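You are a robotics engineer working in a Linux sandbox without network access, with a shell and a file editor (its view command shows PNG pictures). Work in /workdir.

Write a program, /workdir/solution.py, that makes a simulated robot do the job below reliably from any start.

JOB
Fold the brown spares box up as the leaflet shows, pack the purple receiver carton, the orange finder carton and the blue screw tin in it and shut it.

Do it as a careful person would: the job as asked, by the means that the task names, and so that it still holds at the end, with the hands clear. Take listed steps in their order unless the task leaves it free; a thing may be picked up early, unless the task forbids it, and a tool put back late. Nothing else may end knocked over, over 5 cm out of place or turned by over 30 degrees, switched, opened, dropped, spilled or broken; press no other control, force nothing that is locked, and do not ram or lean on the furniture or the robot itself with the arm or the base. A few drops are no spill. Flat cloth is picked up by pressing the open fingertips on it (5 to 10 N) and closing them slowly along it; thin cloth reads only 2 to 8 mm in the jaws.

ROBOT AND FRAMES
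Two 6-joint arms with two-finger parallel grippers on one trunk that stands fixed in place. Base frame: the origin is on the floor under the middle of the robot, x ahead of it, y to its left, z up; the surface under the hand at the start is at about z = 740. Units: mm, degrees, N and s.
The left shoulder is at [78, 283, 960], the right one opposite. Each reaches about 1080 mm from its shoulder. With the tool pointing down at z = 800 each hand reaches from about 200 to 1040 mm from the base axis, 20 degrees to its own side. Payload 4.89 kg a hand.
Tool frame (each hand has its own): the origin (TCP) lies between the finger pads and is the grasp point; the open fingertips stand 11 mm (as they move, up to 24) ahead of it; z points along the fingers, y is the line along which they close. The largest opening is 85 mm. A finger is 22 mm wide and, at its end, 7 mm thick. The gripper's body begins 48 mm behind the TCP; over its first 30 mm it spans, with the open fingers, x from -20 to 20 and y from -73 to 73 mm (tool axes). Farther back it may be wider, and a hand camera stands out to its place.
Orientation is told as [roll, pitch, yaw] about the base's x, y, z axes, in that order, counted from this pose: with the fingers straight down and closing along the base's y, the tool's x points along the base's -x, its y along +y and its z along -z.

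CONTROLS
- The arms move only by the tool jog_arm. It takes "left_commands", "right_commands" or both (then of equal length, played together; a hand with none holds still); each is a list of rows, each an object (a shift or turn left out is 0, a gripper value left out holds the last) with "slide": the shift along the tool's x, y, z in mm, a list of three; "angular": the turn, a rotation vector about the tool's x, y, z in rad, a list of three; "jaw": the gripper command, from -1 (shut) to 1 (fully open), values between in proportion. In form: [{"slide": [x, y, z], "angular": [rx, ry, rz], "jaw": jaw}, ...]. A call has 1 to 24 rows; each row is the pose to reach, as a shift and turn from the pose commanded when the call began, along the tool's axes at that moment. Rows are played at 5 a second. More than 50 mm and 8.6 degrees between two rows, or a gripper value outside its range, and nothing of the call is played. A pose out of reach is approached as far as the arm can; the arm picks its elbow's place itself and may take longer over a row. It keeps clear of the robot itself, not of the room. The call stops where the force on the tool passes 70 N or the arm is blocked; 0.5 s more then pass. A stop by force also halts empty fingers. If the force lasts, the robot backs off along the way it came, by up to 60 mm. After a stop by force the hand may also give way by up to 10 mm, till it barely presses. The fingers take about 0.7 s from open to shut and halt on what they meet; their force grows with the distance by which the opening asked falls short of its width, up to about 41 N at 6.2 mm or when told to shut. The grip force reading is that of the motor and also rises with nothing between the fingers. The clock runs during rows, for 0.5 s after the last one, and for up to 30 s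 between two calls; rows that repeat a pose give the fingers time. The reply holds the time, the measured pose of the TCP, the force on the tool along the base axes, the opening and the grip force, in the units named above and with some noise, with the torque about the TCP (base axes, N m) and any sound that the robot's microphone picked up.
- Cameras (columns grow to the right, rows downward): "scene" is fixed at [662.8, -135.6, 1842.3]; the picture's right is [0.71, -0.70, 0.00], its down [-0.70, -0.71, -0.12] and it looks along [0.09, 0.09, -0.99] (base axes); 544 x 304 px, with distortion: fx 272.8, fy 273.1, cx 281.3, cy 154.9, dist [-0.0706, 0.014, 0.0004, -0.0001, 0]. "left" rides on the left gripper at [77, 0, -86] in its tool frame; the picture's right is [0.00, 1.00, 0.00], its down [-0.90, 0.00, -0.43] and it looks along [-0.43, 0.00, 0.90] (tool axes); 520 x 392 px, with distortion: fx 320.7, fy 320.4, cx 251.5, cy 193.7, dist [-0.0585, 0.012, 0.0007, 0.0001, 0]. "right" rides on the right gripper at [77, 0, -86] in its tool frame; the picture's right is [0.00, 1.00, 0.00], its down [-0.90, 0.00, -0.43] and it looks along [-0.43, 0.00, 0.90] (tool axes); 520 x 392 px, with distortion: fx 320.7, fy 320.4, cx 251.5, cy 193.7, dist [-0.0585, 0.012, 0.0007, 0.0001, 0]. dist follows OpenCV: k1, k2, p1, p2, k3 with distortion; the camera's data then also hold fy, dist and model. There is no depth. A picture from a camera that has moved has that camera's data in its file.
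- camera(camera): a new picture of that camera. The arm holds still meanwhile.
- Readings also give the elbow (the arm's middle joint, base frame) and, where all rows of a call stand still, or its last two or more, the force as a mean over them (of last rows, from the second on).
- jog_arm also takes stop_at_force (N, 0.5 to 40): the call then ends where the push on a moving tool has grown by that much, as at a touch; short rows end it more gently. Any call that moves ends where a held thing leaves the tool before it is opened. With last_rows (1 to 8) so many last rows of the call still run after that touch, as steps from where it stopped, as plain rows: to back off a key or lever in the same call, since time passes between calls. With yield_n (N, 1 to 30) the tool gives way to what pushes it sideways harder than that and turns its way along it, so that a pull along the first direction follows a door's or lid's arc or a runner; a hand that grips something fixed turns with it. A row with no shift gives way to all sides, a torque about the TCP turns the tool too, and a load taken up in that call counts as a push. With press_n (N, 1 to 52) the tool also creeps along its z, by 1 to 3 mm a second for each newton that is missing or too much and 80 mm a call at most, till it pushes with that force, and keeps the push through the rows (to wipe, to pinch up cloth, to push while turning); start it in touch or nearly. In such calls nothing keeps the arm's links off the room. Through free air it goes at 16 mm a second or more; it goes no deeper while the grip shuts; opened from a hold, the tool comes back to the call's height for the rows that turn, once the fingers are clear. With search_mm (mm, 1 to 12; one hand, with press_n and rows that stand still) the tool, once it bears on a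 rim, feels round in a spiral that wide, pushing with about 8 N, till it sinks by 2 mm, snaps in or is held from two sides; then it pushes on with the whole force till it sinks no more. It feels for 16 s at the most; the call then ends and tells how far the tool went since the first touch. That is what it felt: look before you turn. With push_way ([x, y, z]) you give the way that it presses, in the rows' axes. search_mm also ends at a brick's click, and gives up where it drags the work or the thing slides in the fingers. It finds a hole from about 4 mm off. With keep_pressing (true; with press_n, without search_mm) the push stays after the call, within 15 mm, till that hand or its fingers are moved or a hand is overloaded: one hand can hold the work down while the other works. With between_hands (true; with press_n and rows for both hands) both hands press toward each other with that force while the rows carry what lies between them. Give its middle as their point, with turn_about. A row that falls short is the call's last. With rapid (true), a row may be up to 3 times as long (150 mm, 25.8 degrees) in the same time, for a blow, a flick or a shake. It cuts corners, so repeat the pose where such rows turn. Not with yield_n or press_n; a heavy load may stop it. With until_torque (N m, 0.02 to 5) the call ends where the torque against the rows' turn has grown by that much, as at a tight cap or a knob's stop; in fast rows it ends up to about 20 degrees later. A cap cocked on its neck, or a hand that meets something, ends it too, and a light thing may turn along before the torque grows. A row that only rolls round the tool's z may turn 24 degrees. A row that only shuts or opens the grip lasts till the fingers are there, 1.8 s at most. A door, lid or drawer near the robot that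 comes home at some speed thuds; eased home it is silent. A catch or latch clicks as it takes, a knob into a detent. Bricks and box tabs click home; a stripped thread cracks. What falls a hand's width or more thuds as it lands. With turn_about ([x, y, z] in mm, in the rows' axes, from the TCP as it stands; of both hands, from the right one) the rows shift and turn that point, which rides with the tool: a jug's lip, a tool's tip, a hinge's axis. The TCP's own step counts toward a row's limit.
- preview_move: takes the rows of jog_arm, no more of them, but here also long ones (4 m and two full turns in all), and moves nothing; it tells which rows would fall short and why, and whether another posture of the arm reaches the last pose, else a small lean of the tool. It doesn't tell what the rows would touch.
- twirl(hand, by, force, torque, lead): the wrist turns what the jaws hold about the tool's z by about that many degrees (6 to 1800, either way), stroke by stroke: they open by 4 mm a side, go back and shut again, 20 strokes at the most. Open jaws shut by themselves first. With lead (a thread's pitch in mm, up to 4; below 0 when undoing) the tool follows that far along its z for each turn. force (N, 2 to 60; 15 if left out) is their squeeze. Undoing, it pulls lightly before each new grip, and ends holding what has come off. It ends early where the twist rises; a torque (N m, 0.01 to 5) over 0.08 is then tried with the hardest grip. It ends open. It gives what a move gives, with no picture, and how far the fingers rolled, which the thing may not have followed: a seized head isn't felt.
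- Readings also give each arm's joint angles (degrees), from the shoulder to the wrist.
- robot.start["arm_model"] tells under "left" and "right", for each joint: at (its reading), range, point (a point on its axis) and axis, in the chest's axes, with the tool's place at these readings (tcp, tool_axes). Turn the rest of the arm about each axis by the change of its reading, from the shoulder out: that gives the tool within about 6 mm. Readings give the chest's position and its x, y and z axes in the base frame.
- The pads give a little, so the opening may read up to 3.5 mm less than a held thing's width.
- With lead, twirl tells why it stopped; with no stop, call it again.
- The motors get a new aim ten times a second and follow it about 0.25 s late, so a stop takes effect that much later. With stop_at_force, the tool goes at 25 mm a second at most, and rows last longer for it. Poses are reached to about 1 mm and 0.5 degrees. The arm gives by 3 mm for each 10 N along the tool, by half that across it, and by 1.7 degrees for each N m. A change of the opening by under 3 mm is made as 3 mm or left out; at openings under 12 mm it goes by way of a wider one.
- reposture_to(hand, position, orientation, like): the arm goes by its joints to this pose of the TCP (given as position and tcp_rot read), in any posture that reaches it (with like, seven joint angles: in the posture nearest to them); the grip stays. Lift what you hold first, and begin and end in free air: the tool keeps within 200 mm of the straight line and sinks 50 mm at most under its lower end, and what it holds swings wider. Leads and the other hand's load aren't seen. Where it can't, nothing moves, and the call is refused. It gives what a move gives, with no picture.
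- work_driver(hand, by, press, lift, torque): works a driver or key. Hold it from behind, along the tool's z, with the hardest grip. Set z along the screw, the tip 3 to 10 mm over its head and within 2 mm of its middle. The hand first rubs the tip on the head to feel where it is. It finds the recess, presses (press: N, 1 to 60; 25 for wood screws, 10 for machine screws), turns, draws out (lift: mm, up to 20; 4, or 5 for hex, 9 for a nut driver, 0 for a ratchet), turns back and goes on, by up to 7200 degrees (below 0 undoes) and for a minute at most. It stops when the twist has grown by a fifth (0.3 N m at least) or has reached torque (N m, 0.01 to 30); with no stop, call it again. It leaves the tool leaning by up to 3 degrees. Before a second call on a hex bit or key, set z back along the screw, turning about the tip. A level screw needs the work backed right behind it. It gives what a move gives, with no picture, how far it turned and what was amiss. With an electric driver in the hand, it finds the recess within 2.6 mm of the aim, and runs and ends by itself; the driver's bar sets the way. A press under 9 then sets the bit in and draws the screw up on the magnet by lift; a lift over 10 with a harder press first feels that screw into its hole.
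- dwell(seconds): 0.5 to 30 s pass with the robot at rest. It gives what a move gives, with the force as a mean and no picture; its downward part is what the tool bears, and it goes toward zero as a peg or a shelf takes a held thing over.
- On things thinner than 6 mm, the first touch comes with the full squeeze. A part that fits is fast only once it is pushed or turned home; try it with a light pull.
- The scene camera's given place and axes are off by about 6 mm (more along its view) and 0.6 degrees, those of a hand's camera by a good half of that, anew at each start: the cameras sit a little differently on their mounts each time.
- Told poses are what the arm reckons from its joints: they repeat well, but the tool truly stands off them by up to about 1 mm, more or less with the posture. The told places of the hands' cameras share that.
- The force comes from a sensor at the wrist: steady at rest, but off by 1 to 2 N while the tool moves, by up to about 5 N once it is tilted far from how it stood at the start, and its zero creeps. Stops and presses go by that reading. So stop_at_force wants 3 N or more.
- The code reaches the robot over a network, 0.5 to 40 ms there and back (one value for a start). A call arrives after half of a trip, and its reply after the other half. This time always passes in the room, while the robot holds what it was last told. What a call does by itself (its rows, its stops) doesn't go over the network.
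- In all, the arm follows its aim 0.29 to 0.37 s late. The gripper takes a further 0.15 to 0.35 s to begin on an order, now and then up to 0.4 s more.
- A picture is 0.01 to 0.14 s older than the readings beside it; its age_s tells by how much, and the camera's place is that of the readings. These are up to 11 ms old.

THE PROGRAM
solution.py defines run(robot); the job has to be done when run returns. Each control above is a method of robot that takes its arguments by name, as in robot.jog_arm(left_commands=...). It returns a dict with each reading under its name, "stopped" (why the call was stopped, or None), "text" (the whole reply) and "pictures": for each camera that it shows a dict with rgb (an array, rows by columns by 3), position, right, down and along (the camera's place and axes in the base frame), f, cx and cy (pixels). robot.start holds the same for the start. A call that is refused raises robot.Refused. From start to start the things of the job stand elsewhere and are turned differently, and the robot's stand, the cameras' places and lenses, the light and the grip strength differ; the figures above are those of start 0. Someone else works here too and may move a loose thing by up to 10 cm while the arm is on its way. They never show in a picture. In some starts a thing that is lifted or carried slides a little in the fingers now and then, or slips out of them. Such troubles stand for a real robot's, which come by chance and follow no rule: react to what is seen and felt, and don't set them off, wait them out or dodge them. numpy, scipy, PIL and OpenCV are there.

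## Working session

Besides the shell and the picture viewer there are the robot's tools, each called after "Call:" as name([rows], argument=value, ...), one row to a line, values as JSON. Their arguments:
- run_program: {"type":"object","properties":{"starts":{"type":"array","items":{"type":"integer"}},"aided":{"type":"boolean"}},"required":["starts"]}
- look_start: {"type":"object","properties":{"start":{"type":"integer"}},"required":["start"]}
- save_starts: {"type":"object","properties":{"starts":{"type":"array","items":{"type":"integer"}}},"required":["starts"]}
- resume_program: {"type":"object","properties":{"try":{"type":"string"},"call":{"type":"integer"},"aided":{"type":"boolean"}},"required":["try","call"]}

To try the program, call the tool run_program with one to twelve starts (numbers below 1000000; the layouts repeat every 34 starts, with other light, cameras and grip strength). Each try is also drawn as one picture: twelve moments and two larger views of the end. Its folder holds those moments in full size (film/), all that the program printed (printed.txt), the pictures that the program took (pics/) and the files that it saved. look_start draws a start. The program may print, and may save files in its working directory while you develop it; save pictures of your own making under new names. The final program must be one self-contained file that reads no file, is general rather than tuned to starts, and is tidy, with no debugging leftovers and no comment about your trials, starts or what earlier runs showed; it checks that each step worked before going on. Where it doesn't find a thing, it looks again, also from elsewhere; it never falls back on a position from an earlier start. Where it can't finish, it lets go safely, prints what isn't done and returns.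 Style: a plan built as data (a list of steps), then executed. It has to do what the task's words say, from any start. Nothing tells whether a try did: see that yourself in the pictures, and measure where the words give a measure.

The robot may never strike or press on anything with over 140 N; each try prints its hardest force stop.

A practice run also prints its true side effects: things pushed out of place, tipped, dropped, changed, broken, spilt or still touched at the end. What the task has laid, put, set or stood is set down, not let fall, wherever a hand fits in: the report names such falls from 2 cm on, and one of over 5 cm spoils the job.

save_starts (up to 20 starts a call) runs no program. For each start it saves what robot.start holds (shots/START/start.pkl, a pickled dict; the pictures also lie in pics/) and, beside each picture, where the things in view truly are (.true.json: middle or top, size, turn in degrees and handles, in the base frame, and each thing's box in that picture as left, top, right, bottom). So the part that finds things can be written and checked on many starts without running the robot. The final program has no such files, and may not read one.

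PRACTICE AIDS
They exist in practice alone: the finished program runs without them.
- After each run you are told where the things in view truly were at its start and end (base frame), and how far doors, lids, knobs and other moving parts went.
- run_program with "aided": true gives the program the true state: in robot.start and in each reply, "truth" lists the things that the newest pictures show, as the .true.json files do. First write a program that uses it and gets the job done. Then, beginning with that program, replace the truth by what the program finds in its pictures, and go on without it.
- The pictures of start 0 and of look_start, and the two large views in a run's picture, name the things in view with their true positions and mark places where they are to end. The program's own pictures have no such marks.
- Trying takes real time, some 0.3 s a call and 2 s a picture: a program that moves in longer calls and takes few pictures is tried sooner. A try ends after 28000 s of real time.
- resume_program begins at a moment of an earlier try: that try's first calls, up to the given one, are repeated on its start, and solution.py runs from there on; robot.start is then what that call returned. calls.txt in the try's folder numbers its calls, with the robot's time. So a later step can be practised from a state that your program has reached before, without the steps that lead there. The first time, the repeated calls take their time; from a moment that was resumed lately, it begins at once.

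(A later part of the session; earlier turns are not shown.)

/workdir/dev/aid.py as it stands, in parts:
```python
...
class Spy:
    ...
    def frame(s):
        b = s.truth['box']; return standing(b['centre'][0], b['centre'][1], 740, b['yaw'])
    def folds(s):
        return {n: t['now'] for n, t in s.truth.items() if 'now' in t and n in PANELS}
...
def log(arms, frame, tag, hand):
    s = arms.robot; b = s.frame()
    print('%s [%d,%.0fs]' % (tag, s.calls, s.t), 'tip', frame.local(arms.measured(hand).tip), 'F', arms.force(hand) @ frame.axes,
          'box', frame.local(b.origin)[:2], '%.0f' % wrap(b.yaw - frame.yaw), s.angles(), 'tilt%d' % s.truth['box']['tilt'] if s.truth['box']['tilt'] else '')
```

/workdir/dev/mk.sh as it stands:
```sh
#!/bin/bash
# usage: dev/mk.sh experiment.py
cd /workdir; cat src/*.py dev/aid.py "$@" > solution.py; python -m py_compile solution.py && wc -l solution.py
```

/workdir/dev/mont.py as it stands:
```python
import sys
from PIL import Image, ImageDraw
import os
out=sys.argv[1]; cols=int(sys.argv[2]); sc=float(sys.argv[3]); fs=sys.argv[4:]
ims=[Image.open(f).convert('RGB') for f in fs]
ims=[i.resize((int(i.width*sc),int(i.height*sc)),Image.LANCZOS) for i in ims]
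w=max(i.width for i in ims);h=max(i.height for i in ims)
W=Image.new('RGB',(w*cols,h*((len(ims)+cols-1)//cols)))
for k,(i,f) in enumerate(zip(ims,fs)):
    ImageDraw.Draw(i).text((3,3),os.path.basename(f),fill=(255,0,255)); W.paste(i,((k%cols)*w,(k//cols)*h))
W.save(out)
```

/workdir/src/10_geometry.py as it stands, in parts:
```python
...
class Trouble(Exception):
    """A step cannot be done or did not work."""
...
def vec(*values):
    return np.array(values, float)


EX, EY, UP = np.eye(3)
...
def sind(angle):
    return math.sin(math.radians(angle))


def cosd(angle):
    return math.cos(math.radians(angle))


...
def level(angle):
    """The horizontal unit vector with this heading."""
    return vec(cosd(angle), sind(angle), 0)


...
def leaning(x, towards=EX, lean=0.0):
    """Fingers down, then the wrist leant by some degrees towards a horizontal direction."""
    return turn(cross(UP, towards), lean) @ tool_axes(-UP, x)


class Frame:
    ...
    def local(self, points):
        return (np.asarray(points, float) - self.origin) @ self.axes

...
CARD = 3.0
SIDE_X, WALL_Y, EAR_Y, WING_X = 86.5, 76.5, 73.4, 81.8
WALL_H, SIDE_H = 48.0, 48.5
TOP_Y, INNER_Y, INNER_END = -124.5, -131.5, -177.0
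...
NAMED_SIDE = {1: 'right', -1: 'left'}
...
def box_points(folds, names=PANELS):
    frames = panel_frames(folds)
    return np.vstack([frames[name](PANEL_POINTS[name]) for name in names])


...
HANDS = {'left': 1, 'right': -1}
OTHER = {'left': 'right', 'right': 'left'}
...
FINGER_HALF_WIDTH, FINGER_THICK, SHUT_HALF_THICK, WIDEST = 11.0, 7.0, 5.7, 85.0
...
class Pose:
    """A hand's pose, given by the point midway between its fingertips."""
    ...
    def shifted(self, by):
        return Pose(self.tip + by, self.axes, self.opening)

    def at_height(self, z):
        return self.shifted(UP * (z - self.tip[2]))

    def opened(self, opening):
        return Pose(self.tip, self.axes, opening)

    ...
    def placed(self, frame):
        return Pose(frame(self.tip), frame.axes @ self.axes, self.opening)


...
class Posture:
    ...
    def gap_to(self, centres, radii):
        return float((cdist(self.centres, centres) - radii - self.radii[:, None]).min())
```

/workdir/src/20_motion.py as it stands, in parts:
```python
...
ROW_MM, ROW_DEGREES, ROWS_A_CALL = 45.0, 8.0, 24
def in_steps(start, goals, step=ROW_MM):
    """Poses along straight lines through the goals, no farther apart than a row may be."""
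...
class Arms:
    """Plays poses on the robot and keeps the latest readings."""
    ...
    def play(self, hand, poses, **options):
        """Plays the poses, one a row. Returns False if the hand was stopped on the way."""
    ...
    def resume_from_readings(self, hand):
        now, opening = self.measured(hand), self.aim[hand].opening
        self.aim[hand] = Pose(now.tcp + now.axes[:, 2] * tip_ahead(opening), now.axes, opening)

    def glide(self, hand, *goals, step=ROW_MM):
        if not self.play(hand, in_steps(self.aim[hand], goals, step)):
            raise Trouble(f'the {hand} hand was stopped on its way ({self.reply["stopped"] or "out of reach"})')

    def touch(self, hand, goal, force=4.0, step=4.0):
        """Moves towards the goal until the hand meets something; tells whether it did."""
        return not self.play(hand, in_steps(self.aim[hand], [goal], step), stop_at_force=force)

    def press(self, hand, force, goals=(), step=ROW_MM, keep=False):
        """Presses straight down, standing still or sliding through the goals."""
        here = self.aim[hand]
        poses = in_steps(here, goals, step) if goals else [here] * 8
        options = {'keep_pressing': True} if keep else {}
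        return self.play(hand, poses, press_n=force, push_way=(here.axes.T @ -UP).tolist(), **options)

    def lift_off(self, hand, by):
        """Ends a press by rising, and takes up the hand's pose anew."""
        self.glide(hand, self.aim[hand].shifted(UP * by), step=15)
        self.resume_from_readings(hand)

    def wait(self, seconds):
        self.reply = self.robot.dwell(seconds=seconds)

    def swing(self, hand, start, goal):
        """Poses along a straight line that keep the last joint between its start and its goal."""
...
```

```bash
cd /workdir; python - <<'E'
import re
p='src/20_motion.py'; s=open(p).read()
old=s[s.index("    def lift_off"):s.index("    def wait")]
new='''    def lift_off(self, hand, by):
        """Ends a press by rising, and takes up the hand's pose anew."""
        self.play(hand, in_steps(self.aim[hand], [self.aim[hand].shifted(UP * by)], 15))
        self.resume_from_readings(hand)

'''
open(p,'w').write(s.replace(old,new))
E
cat > src/40_bench.py <<'E'


# ---------------------------------------------------------------- sharing the bench between two arms

ARM_GAP, THING_GAP, CARD_GAP, HOVER = 25.0, 20.0, 5.0, 80.0


def thinned(poses, count=7):
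    return [poses[k] for k in sorted({round(k) for k in np.linspace(0, len(poses) - 1, count)})]


def gap_between(posture, tree, first=0):
    """The gap between an arm's balls, from the given one on, and a set of points."""
    return float((tree.query(posture.centres[first:])[0] - posture.radii[first:]).min())


class Bench:
    """What is known of the table, and the ways of the arms over it."""

    def __init__(self, robot):
        self.robot, self.arms = robot, Arms(robot)
        self.table = 740.0
        self.box, self.folds = None, {}
        self.things = {}
        self.holding = None

    def obstacles(self, but=None):
        return cKDTree(np.vstack([[vec(0, 0, -1e4)]] + [p for name, p in self.things.items() if name != but]))

    def card(self, *states):
        return cKDTree(self.box(np.vstack([box_points({**self.folds, **state}) for state in states or [{}]])))

    def route(self, hand, goal):
        """A clear way from where the hand is to the goal, or None."""
        arms, start = self.arms, self.arms.aim[hand]
        other, things, card = arms.posture(OTHER[hand]), self.obstacles(), self.card()

        def gaps(pose):
            posture = arms.posture(hand, pose)
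            return vec(posture.reserve, posture.gap_to(other.centres, other.radii), gap_between(posture, things),
                       gap_between(posture, card), (posture.centres[:, 2] - posture.radii).min() - self.table)

        wanted = np.minimum(vec(6, ARM_GAP, THING_GAP, 12, 12), np.minimum(gaps(start), gaps(goal)) - 3)
        ways = [[]]
        for height in self.table + vec(110, 170, 240, 320, 400):
            above = [pose.at_height(max(height, pose.tip[2])) for pose in (start, goal)]
            back = [pose.shifted(-pose.axes[:, 2] * max(0, height - pose.tip[2])) for pose in (start, goal)]
            ways += [above, back, [above[0], back[1]], [back[0], above[1]]]
            ways += [[ends[0], rest.at_height(height), ends[1]]
                     for rest in self.rests(hand)[:2] for ends in (above, back)]
        for way in ways:
            poses = [start]
            for pose in way + [goal]:
                leg = arms.swing(hand, poses[-1], pose)
                if any((gaps(step) < wanted).any() for step in leg):
                    break
                poses += leg
            else:
                return poses[1:]
        return None

    def rests(self, hand):
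        s = HANDS[hand]
        return [Pose(vec(x, s * y, self.table + z), leaning(level(180 - s * 30)), self.arms.aim[hand].opening)
                for x, y, z in ((520, 300, 200), (420, 200, 200), (450, 480, 200), (330, 330, 330), (450, 420, 380))]

    def park(self, hand, clear_of=()):
        """Takes a hand back to its own side, well away from the given postures of the other arm."""
        self.let_go(hand)
        things = self.obstacles()
        for rest in self.rests(hand):
            posture = self.arms.posture(hand, rest)
            if gap_between(posture, things) > 2 * THING_GAP and all(
                    posture.gap_to(other.centres, other.radii) > 3 * ARM_GAP for other in clear_of):
                way = self.route(hand, rest)
                if way:
                    return self.arms.glide(hand, *way)
        raise Trouble(f'the {hand} arm finds no place out of the way')

    def travel(self, hand, goal, then=()):
        """Brings a hand to the goal. An idle arm first makes room for that, and for the poses that follow."""
        other = OTHER[hand]
        postures = [self.arms.posture(hand, pose) for pose in (goal, *then)]
        idle = self.arms.posture(other)
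        busy = self.holding and self.holding[0] == other
        crowded = not busy and min(p.gap_to(idle.centres, idle.radii) for p in postures) < ARM_GAP
        way = None if crowded else self.route(hand, goal)
        if not way and not busy:
            self.park(other, postures)
            way = self.route(hand, goal)
        if not way:
            raise Trouble(f'the {hand} hand finds no clear way')
        self.arms.glide(hand, *way)

    def room_for(self, hand, poses, things):
        """The arm's postures along these poses, or None if one is out of reach or too near a thing."""
        postures = [self.arms.posture(hand, pose) for pose in poses]
        steady = all(abs(a.spin - b.spin) < 120 for a, b in zip(postures, postures[1:]))
        if steady and all(p.possible and gap_between(p, things) > THING_GAP for p in postures):
            return postures
        return None

    def holds(self, hand, spots, states, things):
        """(pose, posture) for each way in which this hand can press on one of the spots."""
        card, found = self.card(*states), []
        for spot, direction, lean, facing in itertools.product(spots, range(0, 360, 30), (15, 30, 42), (-1, 1)):
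            towards = level(direction)
            tip = vec(*spot, CARD + FINGER_HALF_WIDTH * sind(lean))
            pose = Pose(tip, leaning(facing * towards, towards, lean)).placed(self.box)
            posture = self.arms.posture(hand, pose)
            if posture.possible and gap_between(posture, things) > THING_GAP and \
                    gap_between(posture, card, 12) > CARD_GAP and \
                    (posture.centres[12:, 2] - posture.radii[12:]).min() > self.table + 15:
                found.append((pose, posture))
        return found

    def cast(self, ways, spots=(), states=({},)):
        """Picks the hand and the way for a stroke, and where the other hand holds the box meanwhile."""
        things, options = self.obstacles(), []
        for hand in HANDS:
            holds = None
            for rank, way in enumerate(ways):
                postures = self.room_for(hand, [pose.placed(self.box) for pose in thinned(way)], things)
                if not postures:
                    continue
                merit = min(min(p.reserve for p in postures), 60) / 3 - 2 * rank
                if not spots:
                    options.append((merit, hand, rank, None))
                    continue
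                if holds is None:
                    holds = self.holds(OTHER[hand], spots, states, things)
                    if self.holding and self.holding[0] == OTHER[hand] and self.holding[2] in spots:
                        holds.append((self.holding[1], self.arms.posture(OTHER[hand], self.holding[1])))
                centres, radii = np.vstack([p.centres for p in postures]), np.hstack([p.radii for p in postures])
                for pose, posture in holds:
                    gap = posture.gap_to(centres, radii)
                    if gap > ARM_GAP:
                        kept = 25 * bool(self.holding and pose is self.holding[1])
                        comfort = min(gap, 70) / 2 + min(posture.reserve, 60) / 6 + 30 * -pose.axes[2, 2]
                        options.append((merit + comfort + kept, hand, rank, pose))
        if not options:
            raise Trouble('the arms cannot get at the box')
        _, hand, rank, hold = max(options, key=lambda option: option[0])
        return hand, rank, hold

    def hold(self, hand, pose, force):
        """Presses the box to the table and keeps it there."""
        if self.holding and self.holding[1] is pose:
            return
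        self.let_go()
        self.travel(hand, pose.at_height(self.table + HOVER), [pose])
        self.arms.glide(hand, pose.shifted(UP * 5))
        if not self.arms.touch(hand, pose.shifted(UP * -8)):
            raise Trouble('the holding hand does not meet the box')
        self.arms.press(hand, force, keep=True)
        self.holding = hand, pose, tuple(np.round(self.box.local(pose.tip)[:2]))

    def let_go(self, hand=None):
        if self.holding and hand in (None, self.holding[0]):
            hand, self.holding = self.holding[0], None
            self.arms.lift_off(hand, 30)
            self.arms.glide(hand, self.arms.aim[hand].at_height(self.table + HOVER))

    def begin(self, ways, spots=(), states=({},), force=50):
        """Sets both hands up for a stroke. Returns the working hand and the number of its way."""
        hand, rank, hold = self.cast(ways, spots, states)
        if hold:
            self.hold(OTHER[hand], hold, force)
        else:
            self.let_go()
        way = [pose.placed(self.box) for pose in thinned(ways[rank])]
        self.travel(hand, way[0], way[1:])
        return hand, rank
E
cat > src/50_strokes.py <<'E'


# ---------------------------------------------------------------- folding strokes, in the box frame

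def flap_stroke(crease, out, reach, over, bite, facing):
    """A shut fingertip bears on a flat panel's cut edge, lifts it by friction and pushes it over."""
    axes = leaning(facing * out)

    def corner(across, z):
        return Pose(vec(*crease, z) + out * (across + FINGER_HALF_WIDTH), axes)

    poses = [corner(reach + 7, HOVER), corner(reach + 7, 0)]
    for a in range(0, 51, 5):
        r = reach - bite
        poses.append(corner(r * cosd(a) + 1.5 * sind(a), 1.0 + r * sind(a) - 1.5 * cosd(a) + 0.1 * a))
    height = reach * sind(50)
    poses += [corner(reach * cosd(a) - 2, height) for a in (65, 78)]
    poses += [corner(height * cosd(a) + 1.5 * sind(a), 1.5 + height * sind(a) - 1.5 * cosd(a))
              for a in np.linspace(95, over, 7)]
    return poses


def ear_stroke(s, end, side_angle, over, x):
    """A shut fingertip sweeps round an ear's crease and takes the ear along."""
    axes = leaning(x)
    crease = vec(s * (SIDE_X + 20 / math.tan(math.radians(side_angle))), end * EAR_Y, 14)
    poses = []
    for a in np.linspace(-25, over, 13):
        along, behind = vec(-s * sind(a), end * cosd(a), 0), vec(s * cosd(a), end * sind(a), 0)
        stand_off = 1.5 + FINGER_HALF_WIDTH * abs(behind @ axes[:, 0]) + SHUT_HALF_THICK * abs(behind @ axes[:, 1])
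        poses.append(Pose(crease + 37 * along + stand_off * behind, axes))
    return [poses[0].at_height(HOVER)] + poses
E
cat > dev/e2.py <<'E'
def see(b):
    b.box = b.robot.frame(); b.folds = b.robot.folds()
def do(b, hand, poses, tag, every=0, step=ROW_MM):
    P = [p.placed(b.box) for p in poses]
    for k in range(0, len(P), every or len(P)):
        b.arms.glide(hand, *P[k:k + (every or len(P))], step=step); log(b.arms, b.box, tag, hand)
def side(b, s):
    name = NAMED_SIDE[s] + ' side'
    ways = [flap_stroke((s * SIDE_X, 0), s * EX, SIDE_H, 140, 10, f) for f in (1, -1)]
    hand, k = b.begin(ways, [(-s * 25, 0), (-s * 50, 0)], [{name: 90}, {name: 140}])
    print(hand, k, b.holding[0], b.holding[2], b.holding[1].axes[:, 2] @ b.box.axes)
    w = ways[k]
    b.arms.glide(hand, w[1].placed(b.box).shifted(UP * 5)); b.arms.touch(hand, w[1].placed(b.box).shifted(UP * -6)); log(b.arms, b.box, 'table', hand)
    do(b, hand, w[2:3], 'bite', step=5); do(b, hand, w[3:13], 'lift'); do(b, hand, w[13:], 'push')
    b.arms.wait(12); log(b.arms, b.box, 'wait', hand)
    do(b, hand, w[-2:14:-2] + [w[15].shifted(s * EX * 20), w[15].shifted(s * EX * 20).at_height(HOVER)], 'back'); see(b)
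def ear(b, s, e, over):
    name = NAMED_SIDE[s] + (' front ear' if e < 0 else ' back ear')
    ways = [ear_stroke(s, e, b.folds[NAMED_SIDE[s] + ' side'], over, x) for x in (EX, -EX, EY, -EY)]
    hand, k = b.begin(ways, [(-s * 25, 0), (-s * 50, 0)], [{name: 90}, {name: 160}])
    print(hand, k, b.holding[0], b.holding[2], b.holding[1].axes[:, 2] @ b.box.axes)
    w = ways[k]
    do(b, hand, w[1:], name)
    do(b, hand, w[-2:6:-1] + [w[7].at_height(HOVER)], 'back'); see(b)
def run(robot):
    robot = Spy(robot); b = Bench(robot); a = b.arms; see(b)
    b.park('right'); robot.camera(camera='scene'); see(b)
    p = Pose(b.box(vec(0, 0, 20)), leaning(-EX), 85)
    b.travel('left', p); a.touch('left', p.at_height(735)); a.press('left', 12)
    a.press('left', 12, [a.aim['left'].shifted(vec(-62, -20, 0))], step=8); a.lift_off('left', 40)
    b.park('left'); robot.camera(camera='scene'); see(b); print(b.box.origin, sorted(robot.truth))
    side(b, 1); side(b, -1)
    ear(b, -1, -1, 160); ear(b, -1, 1, 160); ear(b, 1, -1, 160); ear(b, 1, 1, 160)
    b.let_go()
E
dev/mk.sh dev/e2.py
```

```text
641 solution.py
```

Call:
run_program(starts=[19], aided=true)

```text
start 19: the program ran to its end; ended at 177 s after 71 calls; force stops 0; side effects: none; picture: runs/018_start19/film.png
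truly, at the start (base frame, mm): brown spares box middle [778.0, 56.0, 741.0], turned 178.0 degrees; purple receiver carton middle [867.0, 408.0, 749.0], turned 27.0 degrees; brown spares box inside top [778.0, 54.0, 743.0], turned 178.0 degrees; orange finder carton middle [685.0, 304.0, 749.0], turned 140.0 degrees; blue screw tin middle [878.0, -311.0, 749.0], turned 46.0 degrees; brown spares box right lid wing middle [672.0, -140.0, 741.0], turned to 0.0 degrees (shut 90.0, open 0.0); brown spares box right back ear middle [665.0, -41.0, 741.0], turned to 0.0 degrees (shut 90.0, open 0.0); brown spares box lid middle [772.0, -140.0, 741.0], turned to 0.0 degrees (shut 90.0, open 0.0); brown spares box right side middle [668.0, 59.0, 741.0], turned to 0.0 degrees (shut 90.0, open 0.0); brown spares box back wall middle [775.0, -45.0, 741.0], turned to -0.0 degrees (shut 90.0, open 0.0); brown spares box lid flap middle [769.0, -231.0, 741.0], turned to 0.0 degrees (shut 90.0, open 0.0); brown spares box right front ear middle [671.0, 162.0, 741.0], turned to -0.0 degrees (shut 90.0, open 0.0); brown spares box inner wall middle [783.0, 211.0, 741.0], turned to 0.0 degrees (shut 90.0, open 0.0); brown spares box left lid wing middle [872.0, -147.0, 741.0], turned to 0.0 degrees (shut 90.0, open 0.0)
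truly, at the end (base frame, mm): brown spares box middle [724.0, 39.0, 742.0], turned -179.0 degrees; purple receiver carton middle [867.0, 408.0, 749.0], turned 27.0 degrees; brown spares box inside top [724.0, 37.0, 743.0], turned -179.0 degrees; orange finder carton middle [685.0, 304.0, 749.0], turned 140.0 degrees; blue screw tin middle [878.0, -311.0, 749.0], turned 46.0 degrees; brown spares box right back ear middle [657.0, -39.0, 772.0], turned to 82.4 degrees (shut 90.0, open 0.0); brown spares box left side middle [818.0, 40.0, 765.0], turned to 72.9 degrees (shut 90.0, open 0.0); brown spares box left front ear middle [789.0, 117.0, 773.0], turned to 82.2 degrees (shut 90.0, open 0.0); brown spares box left back ear middle [793.0, -36.0, 772.0], turned to 83.5 degrees (shut 90.0, open 0.0); brown spares box back wall middle [726.0, -62.0, 742.0], turned to 0.0 degrees (shut 90.0, open 0.0); brown spares box right side middle [630.0, 37.0, 765.0], turned to 72.5 degrees (shut 90.0, open 0.0); brown spares box right front ear middle [657.0, 114.0, 773.0], turned to 84.3 degrees (shut 90.0, open 0.0); brown spares box front wall middle [723.0, 140.0, 742.0], turned to 0.0 degrees (shut 90.0, open 0.0); brown spares box right lid wing middle [627.0, -162.0, 742.0], turned to 0.0 degrees (shut 90.0, open 0.0); brown spares box lid middle [727.0, -157.0, 742.0], turned to -0.0 degrees (shut 90.0, open 0.0); brown spares box wall top middle [722.0, 167.0, 742.0], turned to 0.2 degrees (shut 90.0, open 0.0)
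truly, parts that move: brown spares box right lid wing turns from 90 (shut) to 0 (open) degrees: 0 at the start, 0 to 0 on the way, 0 at the end; brown spares box right back ear turns from 90 (shut) to 0 (open) degrees: 0 at the start, -0.5 to 162.3 on the way, 82.4 at the end; brown spares box lid turns from 90 (shut) to 0 (open) degrees: 0 at the start, 0 to 0 on the way, -0 at the end; brown spares box right side turns from 90 (shut) to 0 (open) degrees: 0 at the start, 0 to 134.4 on the way, 72.5 at the end; brown spares box back wall turns from 90 (shut) to 0 (open) degrees: -0 at the start, -0 to -0 on the way, 0 at the end; brown spares box lid flap turns from 90 (shut) to 0 (open) degrees: 0 at the start, 0 to 0 on the way, 0 at the end; brown spares box right front ear turns from 90 (shut) to 0 (open) degrees: -0 at the start, -0.5 to 165.3 on the way, 84.3 at the end; brown spares box inner wall turns from 90 (shut) to 0 (open) degrees: 0 at the start, 0 to 0 on the way, -0 at the end
 box [-4. -0.] 0 rs=80 
   ! ["stopped in row 3 (right hand): the force on the tool changed by as much as was asked; the commanded pose now lies on the row's lin"]
left 0 right (np.float64(25.0), np.float64(0.0)) [-0.7  0.  -0.7]
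   ! ["stopped in row 3 (left hand): the force on the tool changed by as much as was asked; the commanded pose now lies on the row's line"]
table [30,66s] tip [-153.1    0.2    0.5] F [-0.3  0.5  1.2] box [ 2. -1.] 0 rs=80 
bite [31,68s] tip [-143.7   -0.2    1.8] F [-23.8   3.1   0.1] box [ 2. -1.] 0 ls=2 rs=80 
lift [32,70s] tip [-126.7   -0.2   37.6] F [-9.7 -0.3  5.1] box [ 2. -1.] 0 ls=50 rs=80 
push [33,73s] tip [-71.5  -1.   28.4] F [-3.8 -1.9  4. ] box [ 2. -1.] 0 ls=135 rs=80 
wait [34,86s] tip [-71.2  -1.1  28.1] F [-3.6 -1.9  4.1] box [ 2. -2.] 0 lbe=-2 lfe=-2 ls=135 rs=80 
back [35,87s] tip [-115.    -0.    80.2] F [ 0.6 -0.1 -0.6] box [ 2. -2.] 0 lbe=-1 lfe=-1 ls=80 rs=80 
left 2 right (np.float64(25.0), np.float64(0.0)) [-0.7  0.  -0.7]
left front ear [38,100s] tip [-67.3 -41.9  13.8] F [ 0.7 -0.5  0.7] box [0. 0.] 0 lbe=-1 lfe=163 ls=73 rs=80 
back [39,102s] tip [ -60.9 -100.5   79.5] F [ 0.8 -0.4 -0.1] box [0. 0.] 0 lbe=-1 lfe=82 ls=73 rs=80 
   ! ["stopped in row 4 (left hand): the force on the tool changed by as much as was asked; the commanded pose now lies on the row's line"]
right 2 left (np.float64(50.0), np.float64(0.0)) [ 0.   0.5 -0.9]
left back ear [49,126s] tip [-69.   41.2  14.8] F [ 0.2 -0.   0.4] box [0. 1.] 1 lbe=165 lfe=82 ls=73 rs=80 
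back [50,128s] tip [-63.3  99.3  81. ] F [ 0.1 -0.   0.1] box [0. 1.] 1 lbe=84 lfe=82 ls=73 rs=80 
   ! ["stopped in row 4 (right hand): the force on the tool changed by as much as was asked; the commanded pose now lies on the row's lin"]
left 0 right (np.float64(-25.0), np.float64(-0.0)) [ 0.3 -0.6 -0.7]
right front ear [58,146s] tip [ 64.4 -43.9  14. ] F [-1.3 -0.5  0.4] box [-3.   0.1] 0 lbe=84 lfe=82 ls=73 rfe=165 rs=75 
back [59,148s] tip [ 59.9 -98.2  80.4] F [-0.2 -0.4 -1.2] box [-3.   0.1] 0 lbe=84 lfe=82 ls=73 rfe=84 rs=76 
   ! ["stopped in row 4 (left hand): the force on the tool changed by as much as was asked; the commanded pose now lies on the row's line"]
right 2 left (np.float64(-25.0), np.float64(-0.0)) [ 0.3  0.6 -0.7]
right back ear [68,172s] tip [68.9 44.1 14.2] F [-0.5  0.9  0.3] box [ 1. -0.] 0 lbe=84 lfe=82 ls=73 rbe=162 rfe=84 rs=73 
back [69,175s] tip [ 62.2 100.7  79.4] F [0.  0.3 0.1] box [ 1. -0.] 0 lbe=84 lfe=82 ls=73 rbe=82 rfe=84 rs=72
```

View /workdir/runs/018_start19/film.png

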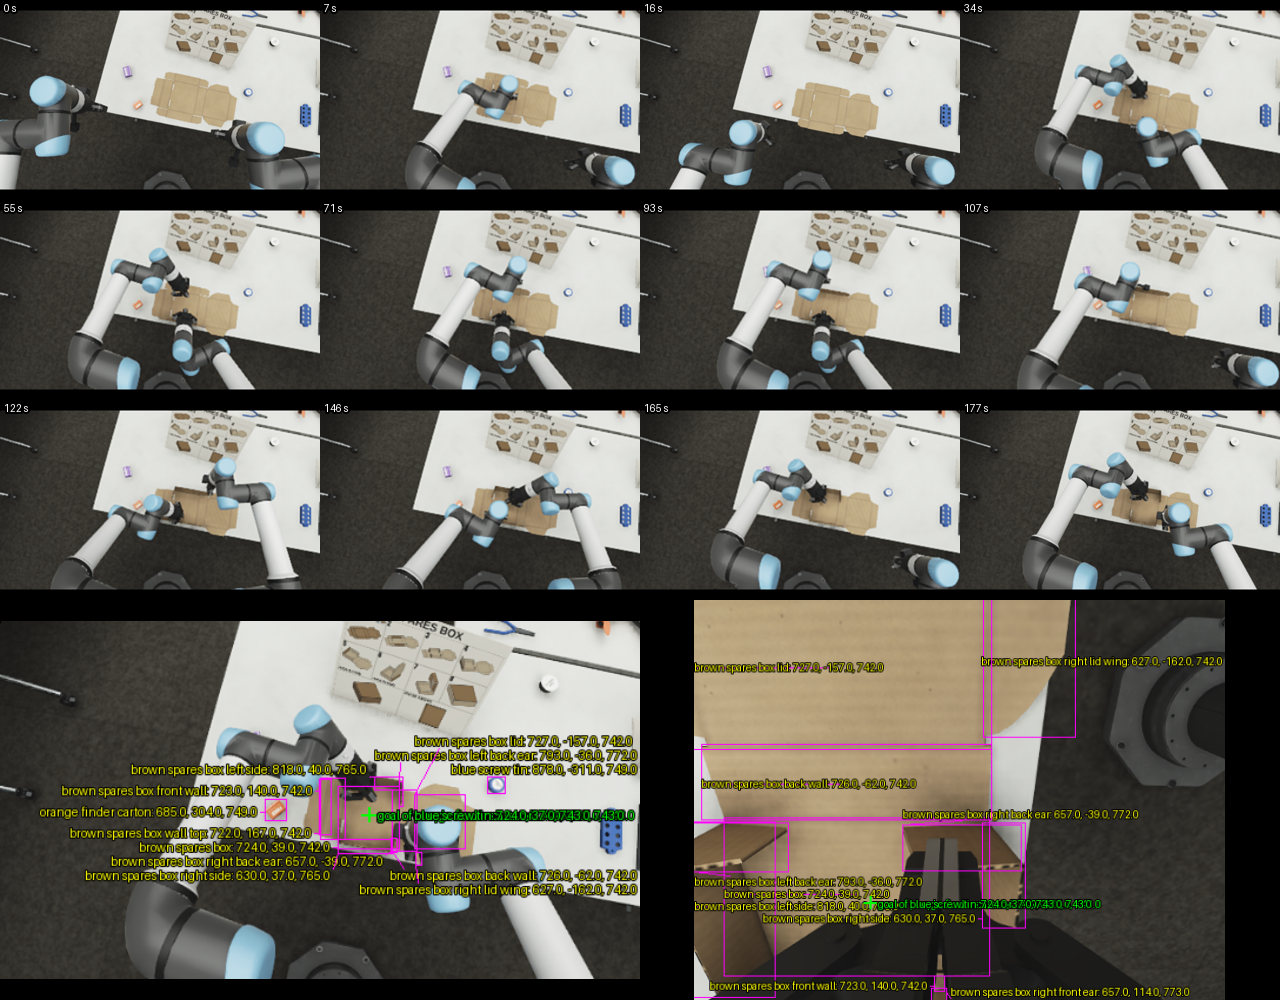

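```bash
cd /workdir; tail -5 runs/018_start19/calls.txt | cut -c1-200; head -22 runs/018_start19/printed.txt | cut -c1-160
```

```text
67 168.7 s jog_arm
68 172.1 s jog_arm
69 175.2 s jog_arm
70 176.2 s jog_arm
71 177.2 s jog_arm
   ! ["stopped in row 7 (left hand): the force on the tool changed by as much as was asked; the commanded pose now lies on the row's line"]
[720.  38. 740.] ['back', 'blue screw tin', 'box', 'flap', 'front', 'inner', 'inside', 'left back ear', 'left front ear', 'left side', 'left wing', 'lid', 'oran
   ! ["stopped in row 4 (left hand): the force on the tool changed by as much as was asked; the commanded pose now lies on the row's line"]
right 0 left (np.float64(-50.0), np.float64(0.0)) [ 0.3  0.6 -0.7]
table [16,30s] tip [153.4  -1.   -7.1] F [0.2 0.2 0.1] box [-1. -0.] 0  
bite [17,31s] tip [141.9  -0.4  -3. ] F [14.3  1.5  0.3] box [-4. -0.] 0 rs=1 
lift [18,34s] tip [125.7  -0.4  32.8] F [6.  1.3 0.8] box [-4. -0.] 0 rs=50 
push [19,36s] tip [70.3 -0.9 27.4] F [2.  0.6 4.9] box [-4. -0.] 0 rs=134 
wait [20,49s] tip [70.1 -0.9 27.3] F [1.6 0.6 4.3] box [-4. -0.] 0 rs=134 
back [21,50s] tip [115.8  -0.7  79.1] F [-0.   0.2  0. ] box [-4. -0.] 0 rs=80 
   ! ["stopped in row 3 (right hand): the force on the tool changed by as much as was asked; the commanded pose now lies on the row's lin"]
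left 0 right (np.float64(25.0), np.float64(0.0)) [-0.7  0.  -0.7]
   ! ["stopped in row 3 (left hand): the force on the tool changed by as much as was asked; the commanded pose now lies on the row's line"]
table [30,66s] tip [-153.1    0.2    0.5] F [-0.3  0.5  1.2] box [ 2. -1.] 0 rs=80 
bite [31,68s] tip [-143.7   -0.2    1.8] F [-23.8   3.1   0.1] box [ 2. -1.] 0 ls=2 rs=80 
lift [32,70s] tip [-126.7   -0.2   37.6] F [-9.7 -0.3  5.1] box [ 2. -1.] 0 ls=50 rs=80 
push [33,73s] tip [-71.5  -1.   28.4] F [-3.8 -1.9  4. ] box [ 2. -1.] 0 ls=135 rs=80 
wait [34,86s] tip [-71.2  -1.1  28.1] F [-3.6 -1.9  4.1] box [ 2. -2.] 0 lbe=-2 lfe=-2 ls=135 rs=80 
back [35,87s] tip [-115.    -0.    80.2] F [ 0.6 -0.1 -0.6] box [ 2. -2.] 0 lbe=-1 lfe=-1 ls=80 rs=80 
left 2 right (np.float64(25.0), np.float64(0.0)) [-0.7  0.  -0.7]
left front ear [38,100s] tip [-67.3 -41.9  13.8] F [ 0.7 -0.5  0.7] box [0. 0.] 0 lbe=-1 lfe=163 ls=73 rs=80 
back [39,102s] tip [ -60.9 -100.5   79.5] F [ 0.8 -0.4 -0.1] box [0. 0.] 0 lbe=-1 lfe=82 ls=73 rs=80 
```

```bash
cd /workdir; cat >> src/50_strokes.py <<'E'


def raising_stroke(crease, out, reach, up_to, bite, facing):
    """A shut fingertip bears on a flat panel's edge and lifts it by friction."""
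    axes = leaning(facing * out)

    def corner(across, z):
        return Pose(vec(*crease, z) + out * (across + FINGER_HALF_WIDTH), axes)

    poses = [corner(reach + 7, HOVER), corner(reach + 7, 0)]
    for a in np.arange(0, up_to + 1, 2.5):
        sink = max(0, a - 45) / 3
        poses.append(corner((reach - bite) * cosd(a) + 1.5 * sind(a), 1.0 + reach * sind(a) - 1.5 * cosd(a) - sink))
    return poses


def rolling_stroke(start_angle, facing):
    """One finger pushes the front wall up and the inner wall over; the other comes down outside, and they shut."""
    axes, gap, reach = leaning(facing * EX), 44.0, -INNER_END - WALL_Y

    def inner_pad(y, z, opening=gap):
        return Pose(vec(0, y - opening / 2, z), axes, opening)

    poses = [inner_pad(-WALL_Y - reach * cosd(a) - 2 - FINGER_THICK, reach * sind(a) - 12)
             for a in np.linspace(start_angle - 8, 90, 9)]
    poses += [inner_pad(-WALL_Y + 41 * sind(a) - 1.5 * cosd(a) - FINGER_THICK, 49.5 + 41 * cosd(a) + 1.5 * sind(a))
              for a in (15, 30, 45, 60, 75, 90)]
    poses += [inner_pad(-38, 42), inner_pad(-38, 34)]
    poses += [inner_pad(-79 + opening, z, opening) for opening, z in ((38, 28), (32, 23), (26, 20), (20, 18), (14, 18))]
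    return [poses[0].at_height(HOVER + 40)] + poses
E
python - <<'E'
s=open('/workdir/dev/e2.py').read()
open('/workdir/dev/lib.py','w').write(s[:s.index('def run')])
E
cat > dev/e3.py <<'E'
def run(robot):
    robot = Spy(robot); b = Bench(robot); a = b.arms; see(b)
    for h in HANDS: a.aim[h] = a.aim[h].opened(0)
    ways = [raising_stroke((0, -WALL_Y), -EY, 100.5, 80, 4.5, f) for f in (1, -1)]
    hand, k = b.begin(ways, [(0, 30), (0, 10)]); see(b)
    print(hand, k, b.holding[0], b.holding[2], b.holding[1].axes[:, 2] @ b.box.axes)
    w = ways[k]
    b.arms.glide(hand, w[1].placed(b.box).shifted(UP * 5)); b.arms.touch(hand, w[1].placed(b.box).shifted(UP * -6)); log(b.arms, b.box, 'table', hand)
    do(b, hand, w[2:3], 'bite', step=5); do(b, hand, w[3:], 'lift', every=8)
    do(b, hand, [w[-1].shifted(-EY * 75), w[-1].shifted(-EY * 75).at_height(130)], 'back'); see(b)
    ways = [rolling_stroke(b.folds['front'], f) for f in (1, -1)]
    hand, k = b.begin(ways, [(0, 30), (0, 10)]); see(b)
    print(hand, k, b.holding[0], b.holding[2], b.holding[1].axes[:, 2] @ b.box.axes)
    w = ways[k]
    do(b, hand, w[1:10], 'up'); robot.camera(camera=hand)
    for j in range(10, len(w), 2):
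        do(b, hand, w[j:j + 2], 'roll')
    robot.camera(camera=hand); robot.camera(camera=OTHER[hand])
    do(b, hand, [w[-1].shifted(-EY * 1).opened(0)] * 5, 'pinch'); print(a.reply[hand + '_opening'], a.reply[hand + '_grasp_force'])
    do(b, hand, [w[-1].shifted(-EY * 1).opened(40)] * 4 + [w[-1].opened(40).at_height(140)], 'off')
    robot.camera(camera=hand)
    b.let_go(); log(a, b.box, 'end', hand)
E
dev/mk.sh dev/lib.py dev/e3.py
```

```text
683 solution.py
```

Call:
resume_program(try="018_start19", call=71, aided=true)

```text
start 19: the program crashed; ended at 234 s after 34 calls; force stops 0; side effects: pz box is still touched; picture: runs/019_start19/film.png
truly, at the start (base frame, mm): brown spares box middle [778.0, 56.0, 741.0], turned 178.0 degrees; purple receiver carton middle [867.0, 408.0, 749.0], turned 27.0 degrees; brown spares box inside top [778.0, 54.0, 743.0], turned 178.0 degrees; orange finder carton middle [685.0, 304.0, 749.0], turned 140.0 degrees; blue screw tin middle [878.0, -311.0, 749.0], turned 46.0 degrees; brown spares box right lid wing middle [672.0, -140.0, 741.0], turned to 0.0 degrees (shut 90.0, open 0.0); brown spares box right back ear middle [665.0, -41.0, 741.0], turned to 0.0 degrees (shut 90.0, open 0.0); brown spares box lid middle [772.0, -140.0, 741.0], turned to 0.0 degrees (shut 90.0, open 0.0); brown spares box right side middle [668.0, 59.0, 741.0], turned to 0.0 degrees (shut 90.0, open 0.0); brown spares box back wall middle [775.0, -45.0, 741.0], turned to -0.0 degrees (shut 90.0, open 0.0); brown spares box lid flap middle [769.0, -231.0, 741.0], turned to 0.0 degrees (shut 90.0, open 0.0); brown spares box right front ear middle [671.0, 162.0, 741.0], turned to -0.0 degrees (shut 90.0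, open 0.0); brown spares box inner wall middle [783.0, 211.0, 741.0], turned to 0.0 degrees (shut 90.0, open 0.0); brown spares box left lid wing middle [872.0, -147.0, 741.0], turned to 0.0 degrees (shut 90.0, open 0.0)
truly, at the end (base frame, mm): brown spares box middle [726.0, 39.0, 741.0], turned -178.0 degrees; purple receiver carton middle [867.0, 408.0, 749.0], turned 27.0 degrees; brown spares box inside top [726.0, 38.0, 743.0], turned -178.0 degrees; blue screw tin middle [878.0, -311.0, 749.0], turned 46.0 degrees; brown spares box inner wall middle [723.0, 139.0, 809.0], turned to 1.5 degrees (shut 90.0, open 0.0); brown spares box back wall middle [729.0, -61.0, 741.0], turned to 0.0 degrees (shut 90.0, open 0.0); brown spares box left back ear middle [792.0, -35.0, 769.0], turned to 83.4 degrees (shut 90.0, open 0.0); brown spares box right back ear middle [664.0, -39.0, 770.0], turned to 82.3 degrees (shut 90.0, open 0.0); brown spares box left side middle [816.0, 42.0, 765.0], turned to 80.8 degrees (shut 90.0, open 0.0); brown spares box right side middle [635.0, 37.0, 765.0], turned to 80.2 degrees (shut 90.0, open 0.0); brown spares box wall top middle [723.0, 145.0, 782.0], turned to 50.7 degrees (shut 90.0, open 0.0); brown spares box front wall middle [723.0, 131.0, 760.0], turned to 50.9 degrees (shut 90.0, open 0.0); brown spares box right front ear middle [662.0, 113.0, 770.0], turned to 84.4 degrees (shut 90.0, open 0.0); brown spares box left front ear middle [785.0, 118.0, 770.0], turned to 82.4 degrees (shut 90.0, open 0.0); brown spares box lid middle [731.0, -157.0, 742.0], turned to -0.0 degrees (shut 90.0, open 0.0); brown spares box right lid wing middle [631.0, -163.0, 742.0], turned to 0.0 degrees (shut 90.0, open 0.0)
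truly, parts that move: brown spares box right lid wing turns from 90 (shut) to 0 (open) degrees: 0 at the start, 0 to 0 on the way, 0 at the end; brown spares box right back ear turns from 90 (shut) to 0 (open) degrees: 0 at the start, -0.5 to 162.3 on the way, 82.3 at the end; brown spares box lid turns from 90 (shut) to 0 (open) degrees: 0 at the start, 0 to 0 on the way, -0 at the end; brown spares box right side turns from 90 (shut) to 0 (open) degrees: 0 at the start, 0 to 134.4 on the way, 80.2 at the end; brown spares box back wall turns from 90 (shut) to 0 (open) degrees: -0 at the start, -0 to -0 on the way, 0 at the end; brown spares box lid flap turns from 90 (shut) to 0 (open) degrees: 0 at the start, 0 to 0 on the way, 0 at the end; brown spares box right front ear turns from 90 (shut) to 0 (open) degrees: -0 at the start, -0.5 to 165.3 on the way, 84.4 at the end; brown spares box inner wall turns from 90 (shut) to 0 (open) degrees: 0 at the start, 0 to 14.2 on the way, 1.5 at the end
was asked; the commanded pose now lies on the row's lin"]
left 0 right (np.float64(0.0), np.float64(10.0)) [-0.  -0.7 -0.7]
up [22,222s] tip [  -1.3 -107.6   88.2] F [-0.1 -2.6 -0.4] box [0. 0.] 0 front=88 inner=5 lbe=83 lfe=89 ls=73 rbe=82 rfe=89 rs=72 top=6 
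roll [24,223s] tip [ -1.1 -86.   86.5] F [-0.7 -3.1  0.3] box [0. 0.] 0 front=96 inner=9 lbe=83 lfe=110 ls=73 rbe=82 rfe=110 rs=72 top=11 
roll [25,224s] tip [ -1.2 -70.   73.5] F [-0.2 -0.9  5.8] box [-1.  0.] 1 front=96 inner=14 lbe=83 lfe=112 ls=72 rbe=82 rfe=112 rs=72 top=31 
roll [26,225s] tip [ -1.3 -61.2  58.1] F [-0.3  3.3 13. ] box [-1.  0.] 1 front=96 inner=14 lbe=83 lfe=124 ls=77 rbe=82 rfe=124 rs=77 top=57 
roll [27,227s] tip [ -1.6 -58.4  39.3] F [ 0.7  2.  10.9] box [-1.  0.] 1 front=89 inner=11 lbe=83 lfe=121 ls=91 rbe=82 rfe=123 rs=92 top=86 
roll [28,229s] tip [ -1.5 -62.4  28.7] F [-0.2 -2.3  7.6] box [-1.  0.] 1 front=89 inner=8 lbe=83 lfe=112 ls=90 rbe=82 rfe=114 rs=90 top=87 
roll [29,230s] tip [ -1.3 -66.7  24. ] F [0.4 0.3 7.5] box [-1.  0.] 1 front=85 inner=7 lbe=83 lfe=104 ls=88 rbe=82 rfe=106 rs=88 top=87 
roll [30,231s] tip [ -1.5 -70.3  23.3] F [-0.3  0.8  4.2] box [-1.  0.] 1 front=81 inner=7 lbe=83 lfe=98 ls=88 rbe=82 rfe=101 rs=87 top=89 
pinch [33,232s] tip [ -1.5 -71.7  23.4] F [-0.3  0.4  5.5] box [-1.  0.] 1 front=79 inner=7 lbe=83 lfe=96 ls=88 rbe=82 rfe=99 rs=87 top=90 
45.2 3.8
   ! ['stopped in row 7 (left hand): the held thing left the tool; the commanded pose is now the measured one']
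Traceback (most recent call last):
  File "solution.py", line 681, in run
    do(b, hand, [w[-1].shifted(-EY * 1).opened(40)] * 4 + [w[-1].opened(40).at_height(140)], 'off')
    ~~^^^^^^^^^^^^^^^^^^^^^^^^^^^^^^^^^^^^^^^^^^^^^^^^^^^^^^^^^^^^^^^^^^^^^^^^^^^^^^^^^^^^^^^^^^^^^
  File "solution.py", line 643, in do
    b.arms.glide(hand, *P[k:k + (every or len(P))], step=step); log(b.arms, b.box, tag, hand)
    ~~~~~~~~~~~~^^^^^^^^^^^^^^^^^^^^^^^^^^^^^^^^^^^^^^^^^^^^^^
  File "solution.py", line 336, in glide
    raise Trouble(f'the {hand} hand was stopped on its way ({self.reply["stopped"] or "out of reach"})')
<run_path>.Trouble: the left hand was stopped on its way (stopped in row 7 (left hand): the held thing left the tool; the commanded pose is now the measured one)
```

```bash
cd /workdir; head -16 runs/019_start19/printed.txt | cut -c1-170; python dev/mont.py /tmp/m.png 3 1 $(ls runs/019_start19/pics/*.png | tail -3)
```

```text
   ! ["stopped in row 4 (right hand): the force on the tool changed by as much as was asked; the commanded pose now lies on the row's lin"]
left 0 right (np.float64(-0.0), np.float64(30.0)) [-0.4 -0.2 -0.9]
   ! ["stopped in row 3 (left hand): the force on the tool changed by as much as was asked; the commanded pose now lies on the row's line"]
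table [8,194s] tip [  -0.8 -195.3    0.3] F [-0.2  0.4  0.6] box [0. 0.] 0 lbe=84 lfe=82 ls=73 rbe=82 rfe=84 rs=72 
bite [9,196s] tip [  -0.4 -188.7    0.5] F [ -0.7 -12.3   3.4] box [0. 0.] 0 lbe=84 lfe=82 ls=73 rbe=82 rfe=84 rs=72 
lift [10,198s] tip [  -0.3 -181.2   34.5] F [ 0.5 -8.6  2. ] box [0. 0.] 0 front=9 inner=11 lbe=84 lfe=82 ls=73 rbe=82 rfe=84 rs=72 top=12 
lift [11,200s] tip [  -0.5 -163.7   64.8] F [-0.6 -5.1  1.6] box [0. 0.] 0 front=28 inner=12 lbe=84 lfe=82 ls=73 rbe=82 rfe=84 rs=72 top=13 
lift [12,202s] tip [  -0.1 -136.8   82. ] F [ 0.5 -3.2  0.7] box [0. 0.] 0 front=51 inner=10 lbe=83 lfe=82 ls=73 rbe=82 rfe=84 rs=72 top=11 
lift [13,204s] tip [  -0.2 -106.1   88.5] F [ 0.8 -1.6 -0.1] box [0. 0.] 0 front=72 inner=8 lbe=83 lfe=83 ls=73 rbe=82 rfe=84 rs=72 top=9 
back [14,206s] tip [  -0.8 -180.3  129.8] F [-0.2 -1.  -0.6] box [0. 0.] 0 front=33 inner=1 lbe=83 lfe=82 ls=73 rbe=82 rfe=84 rs=72 top=1 
   ! ["stopped in row 4 (right hand): the force on the tool changed by as much as was asked; the commanded pose now lies on the row's lin"]
left 0 right (np.float64(0.0), np.float64(10.0)) [-0.  -0.7 -0.7]
up [22,222s] tip [  -1.3 -107.6   88.2] F [-0.1 -2.6 -0.4] box [0. 0.] 0 front=88 inner=5 lbe=83 lfe=89 ls=73 rbe=82 rfe=89 rs=72 top=6 
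roll [24,223s] tip [ -1.1 -86.   86.5] F [-0.7 -3.1  0.3] box [0. 0.] 0 front=96 inner=9 lbe=83 lfe=110 ls=73 rbe=82 rfe=110 rs=72 top=11 
roll [25,224s] tip [ -1.2 -70.   73.5] F [-0.2 -0.9  5.8] box [-1.  0.] 1 front=96 inner=14 lbe=83 lfe=112 ls=72 rbe=82 rfe=112 rs=72 top=31 
roll [26,225s] tip [ -1.3 -61.2  58.1] F [-0.3  3.3 13. ] box [-1.  0.] 1 front=96 inner=14 lbe=83 lfe=124 ls=77 rbe=82 rfe=124 rs=77 top=57 
```

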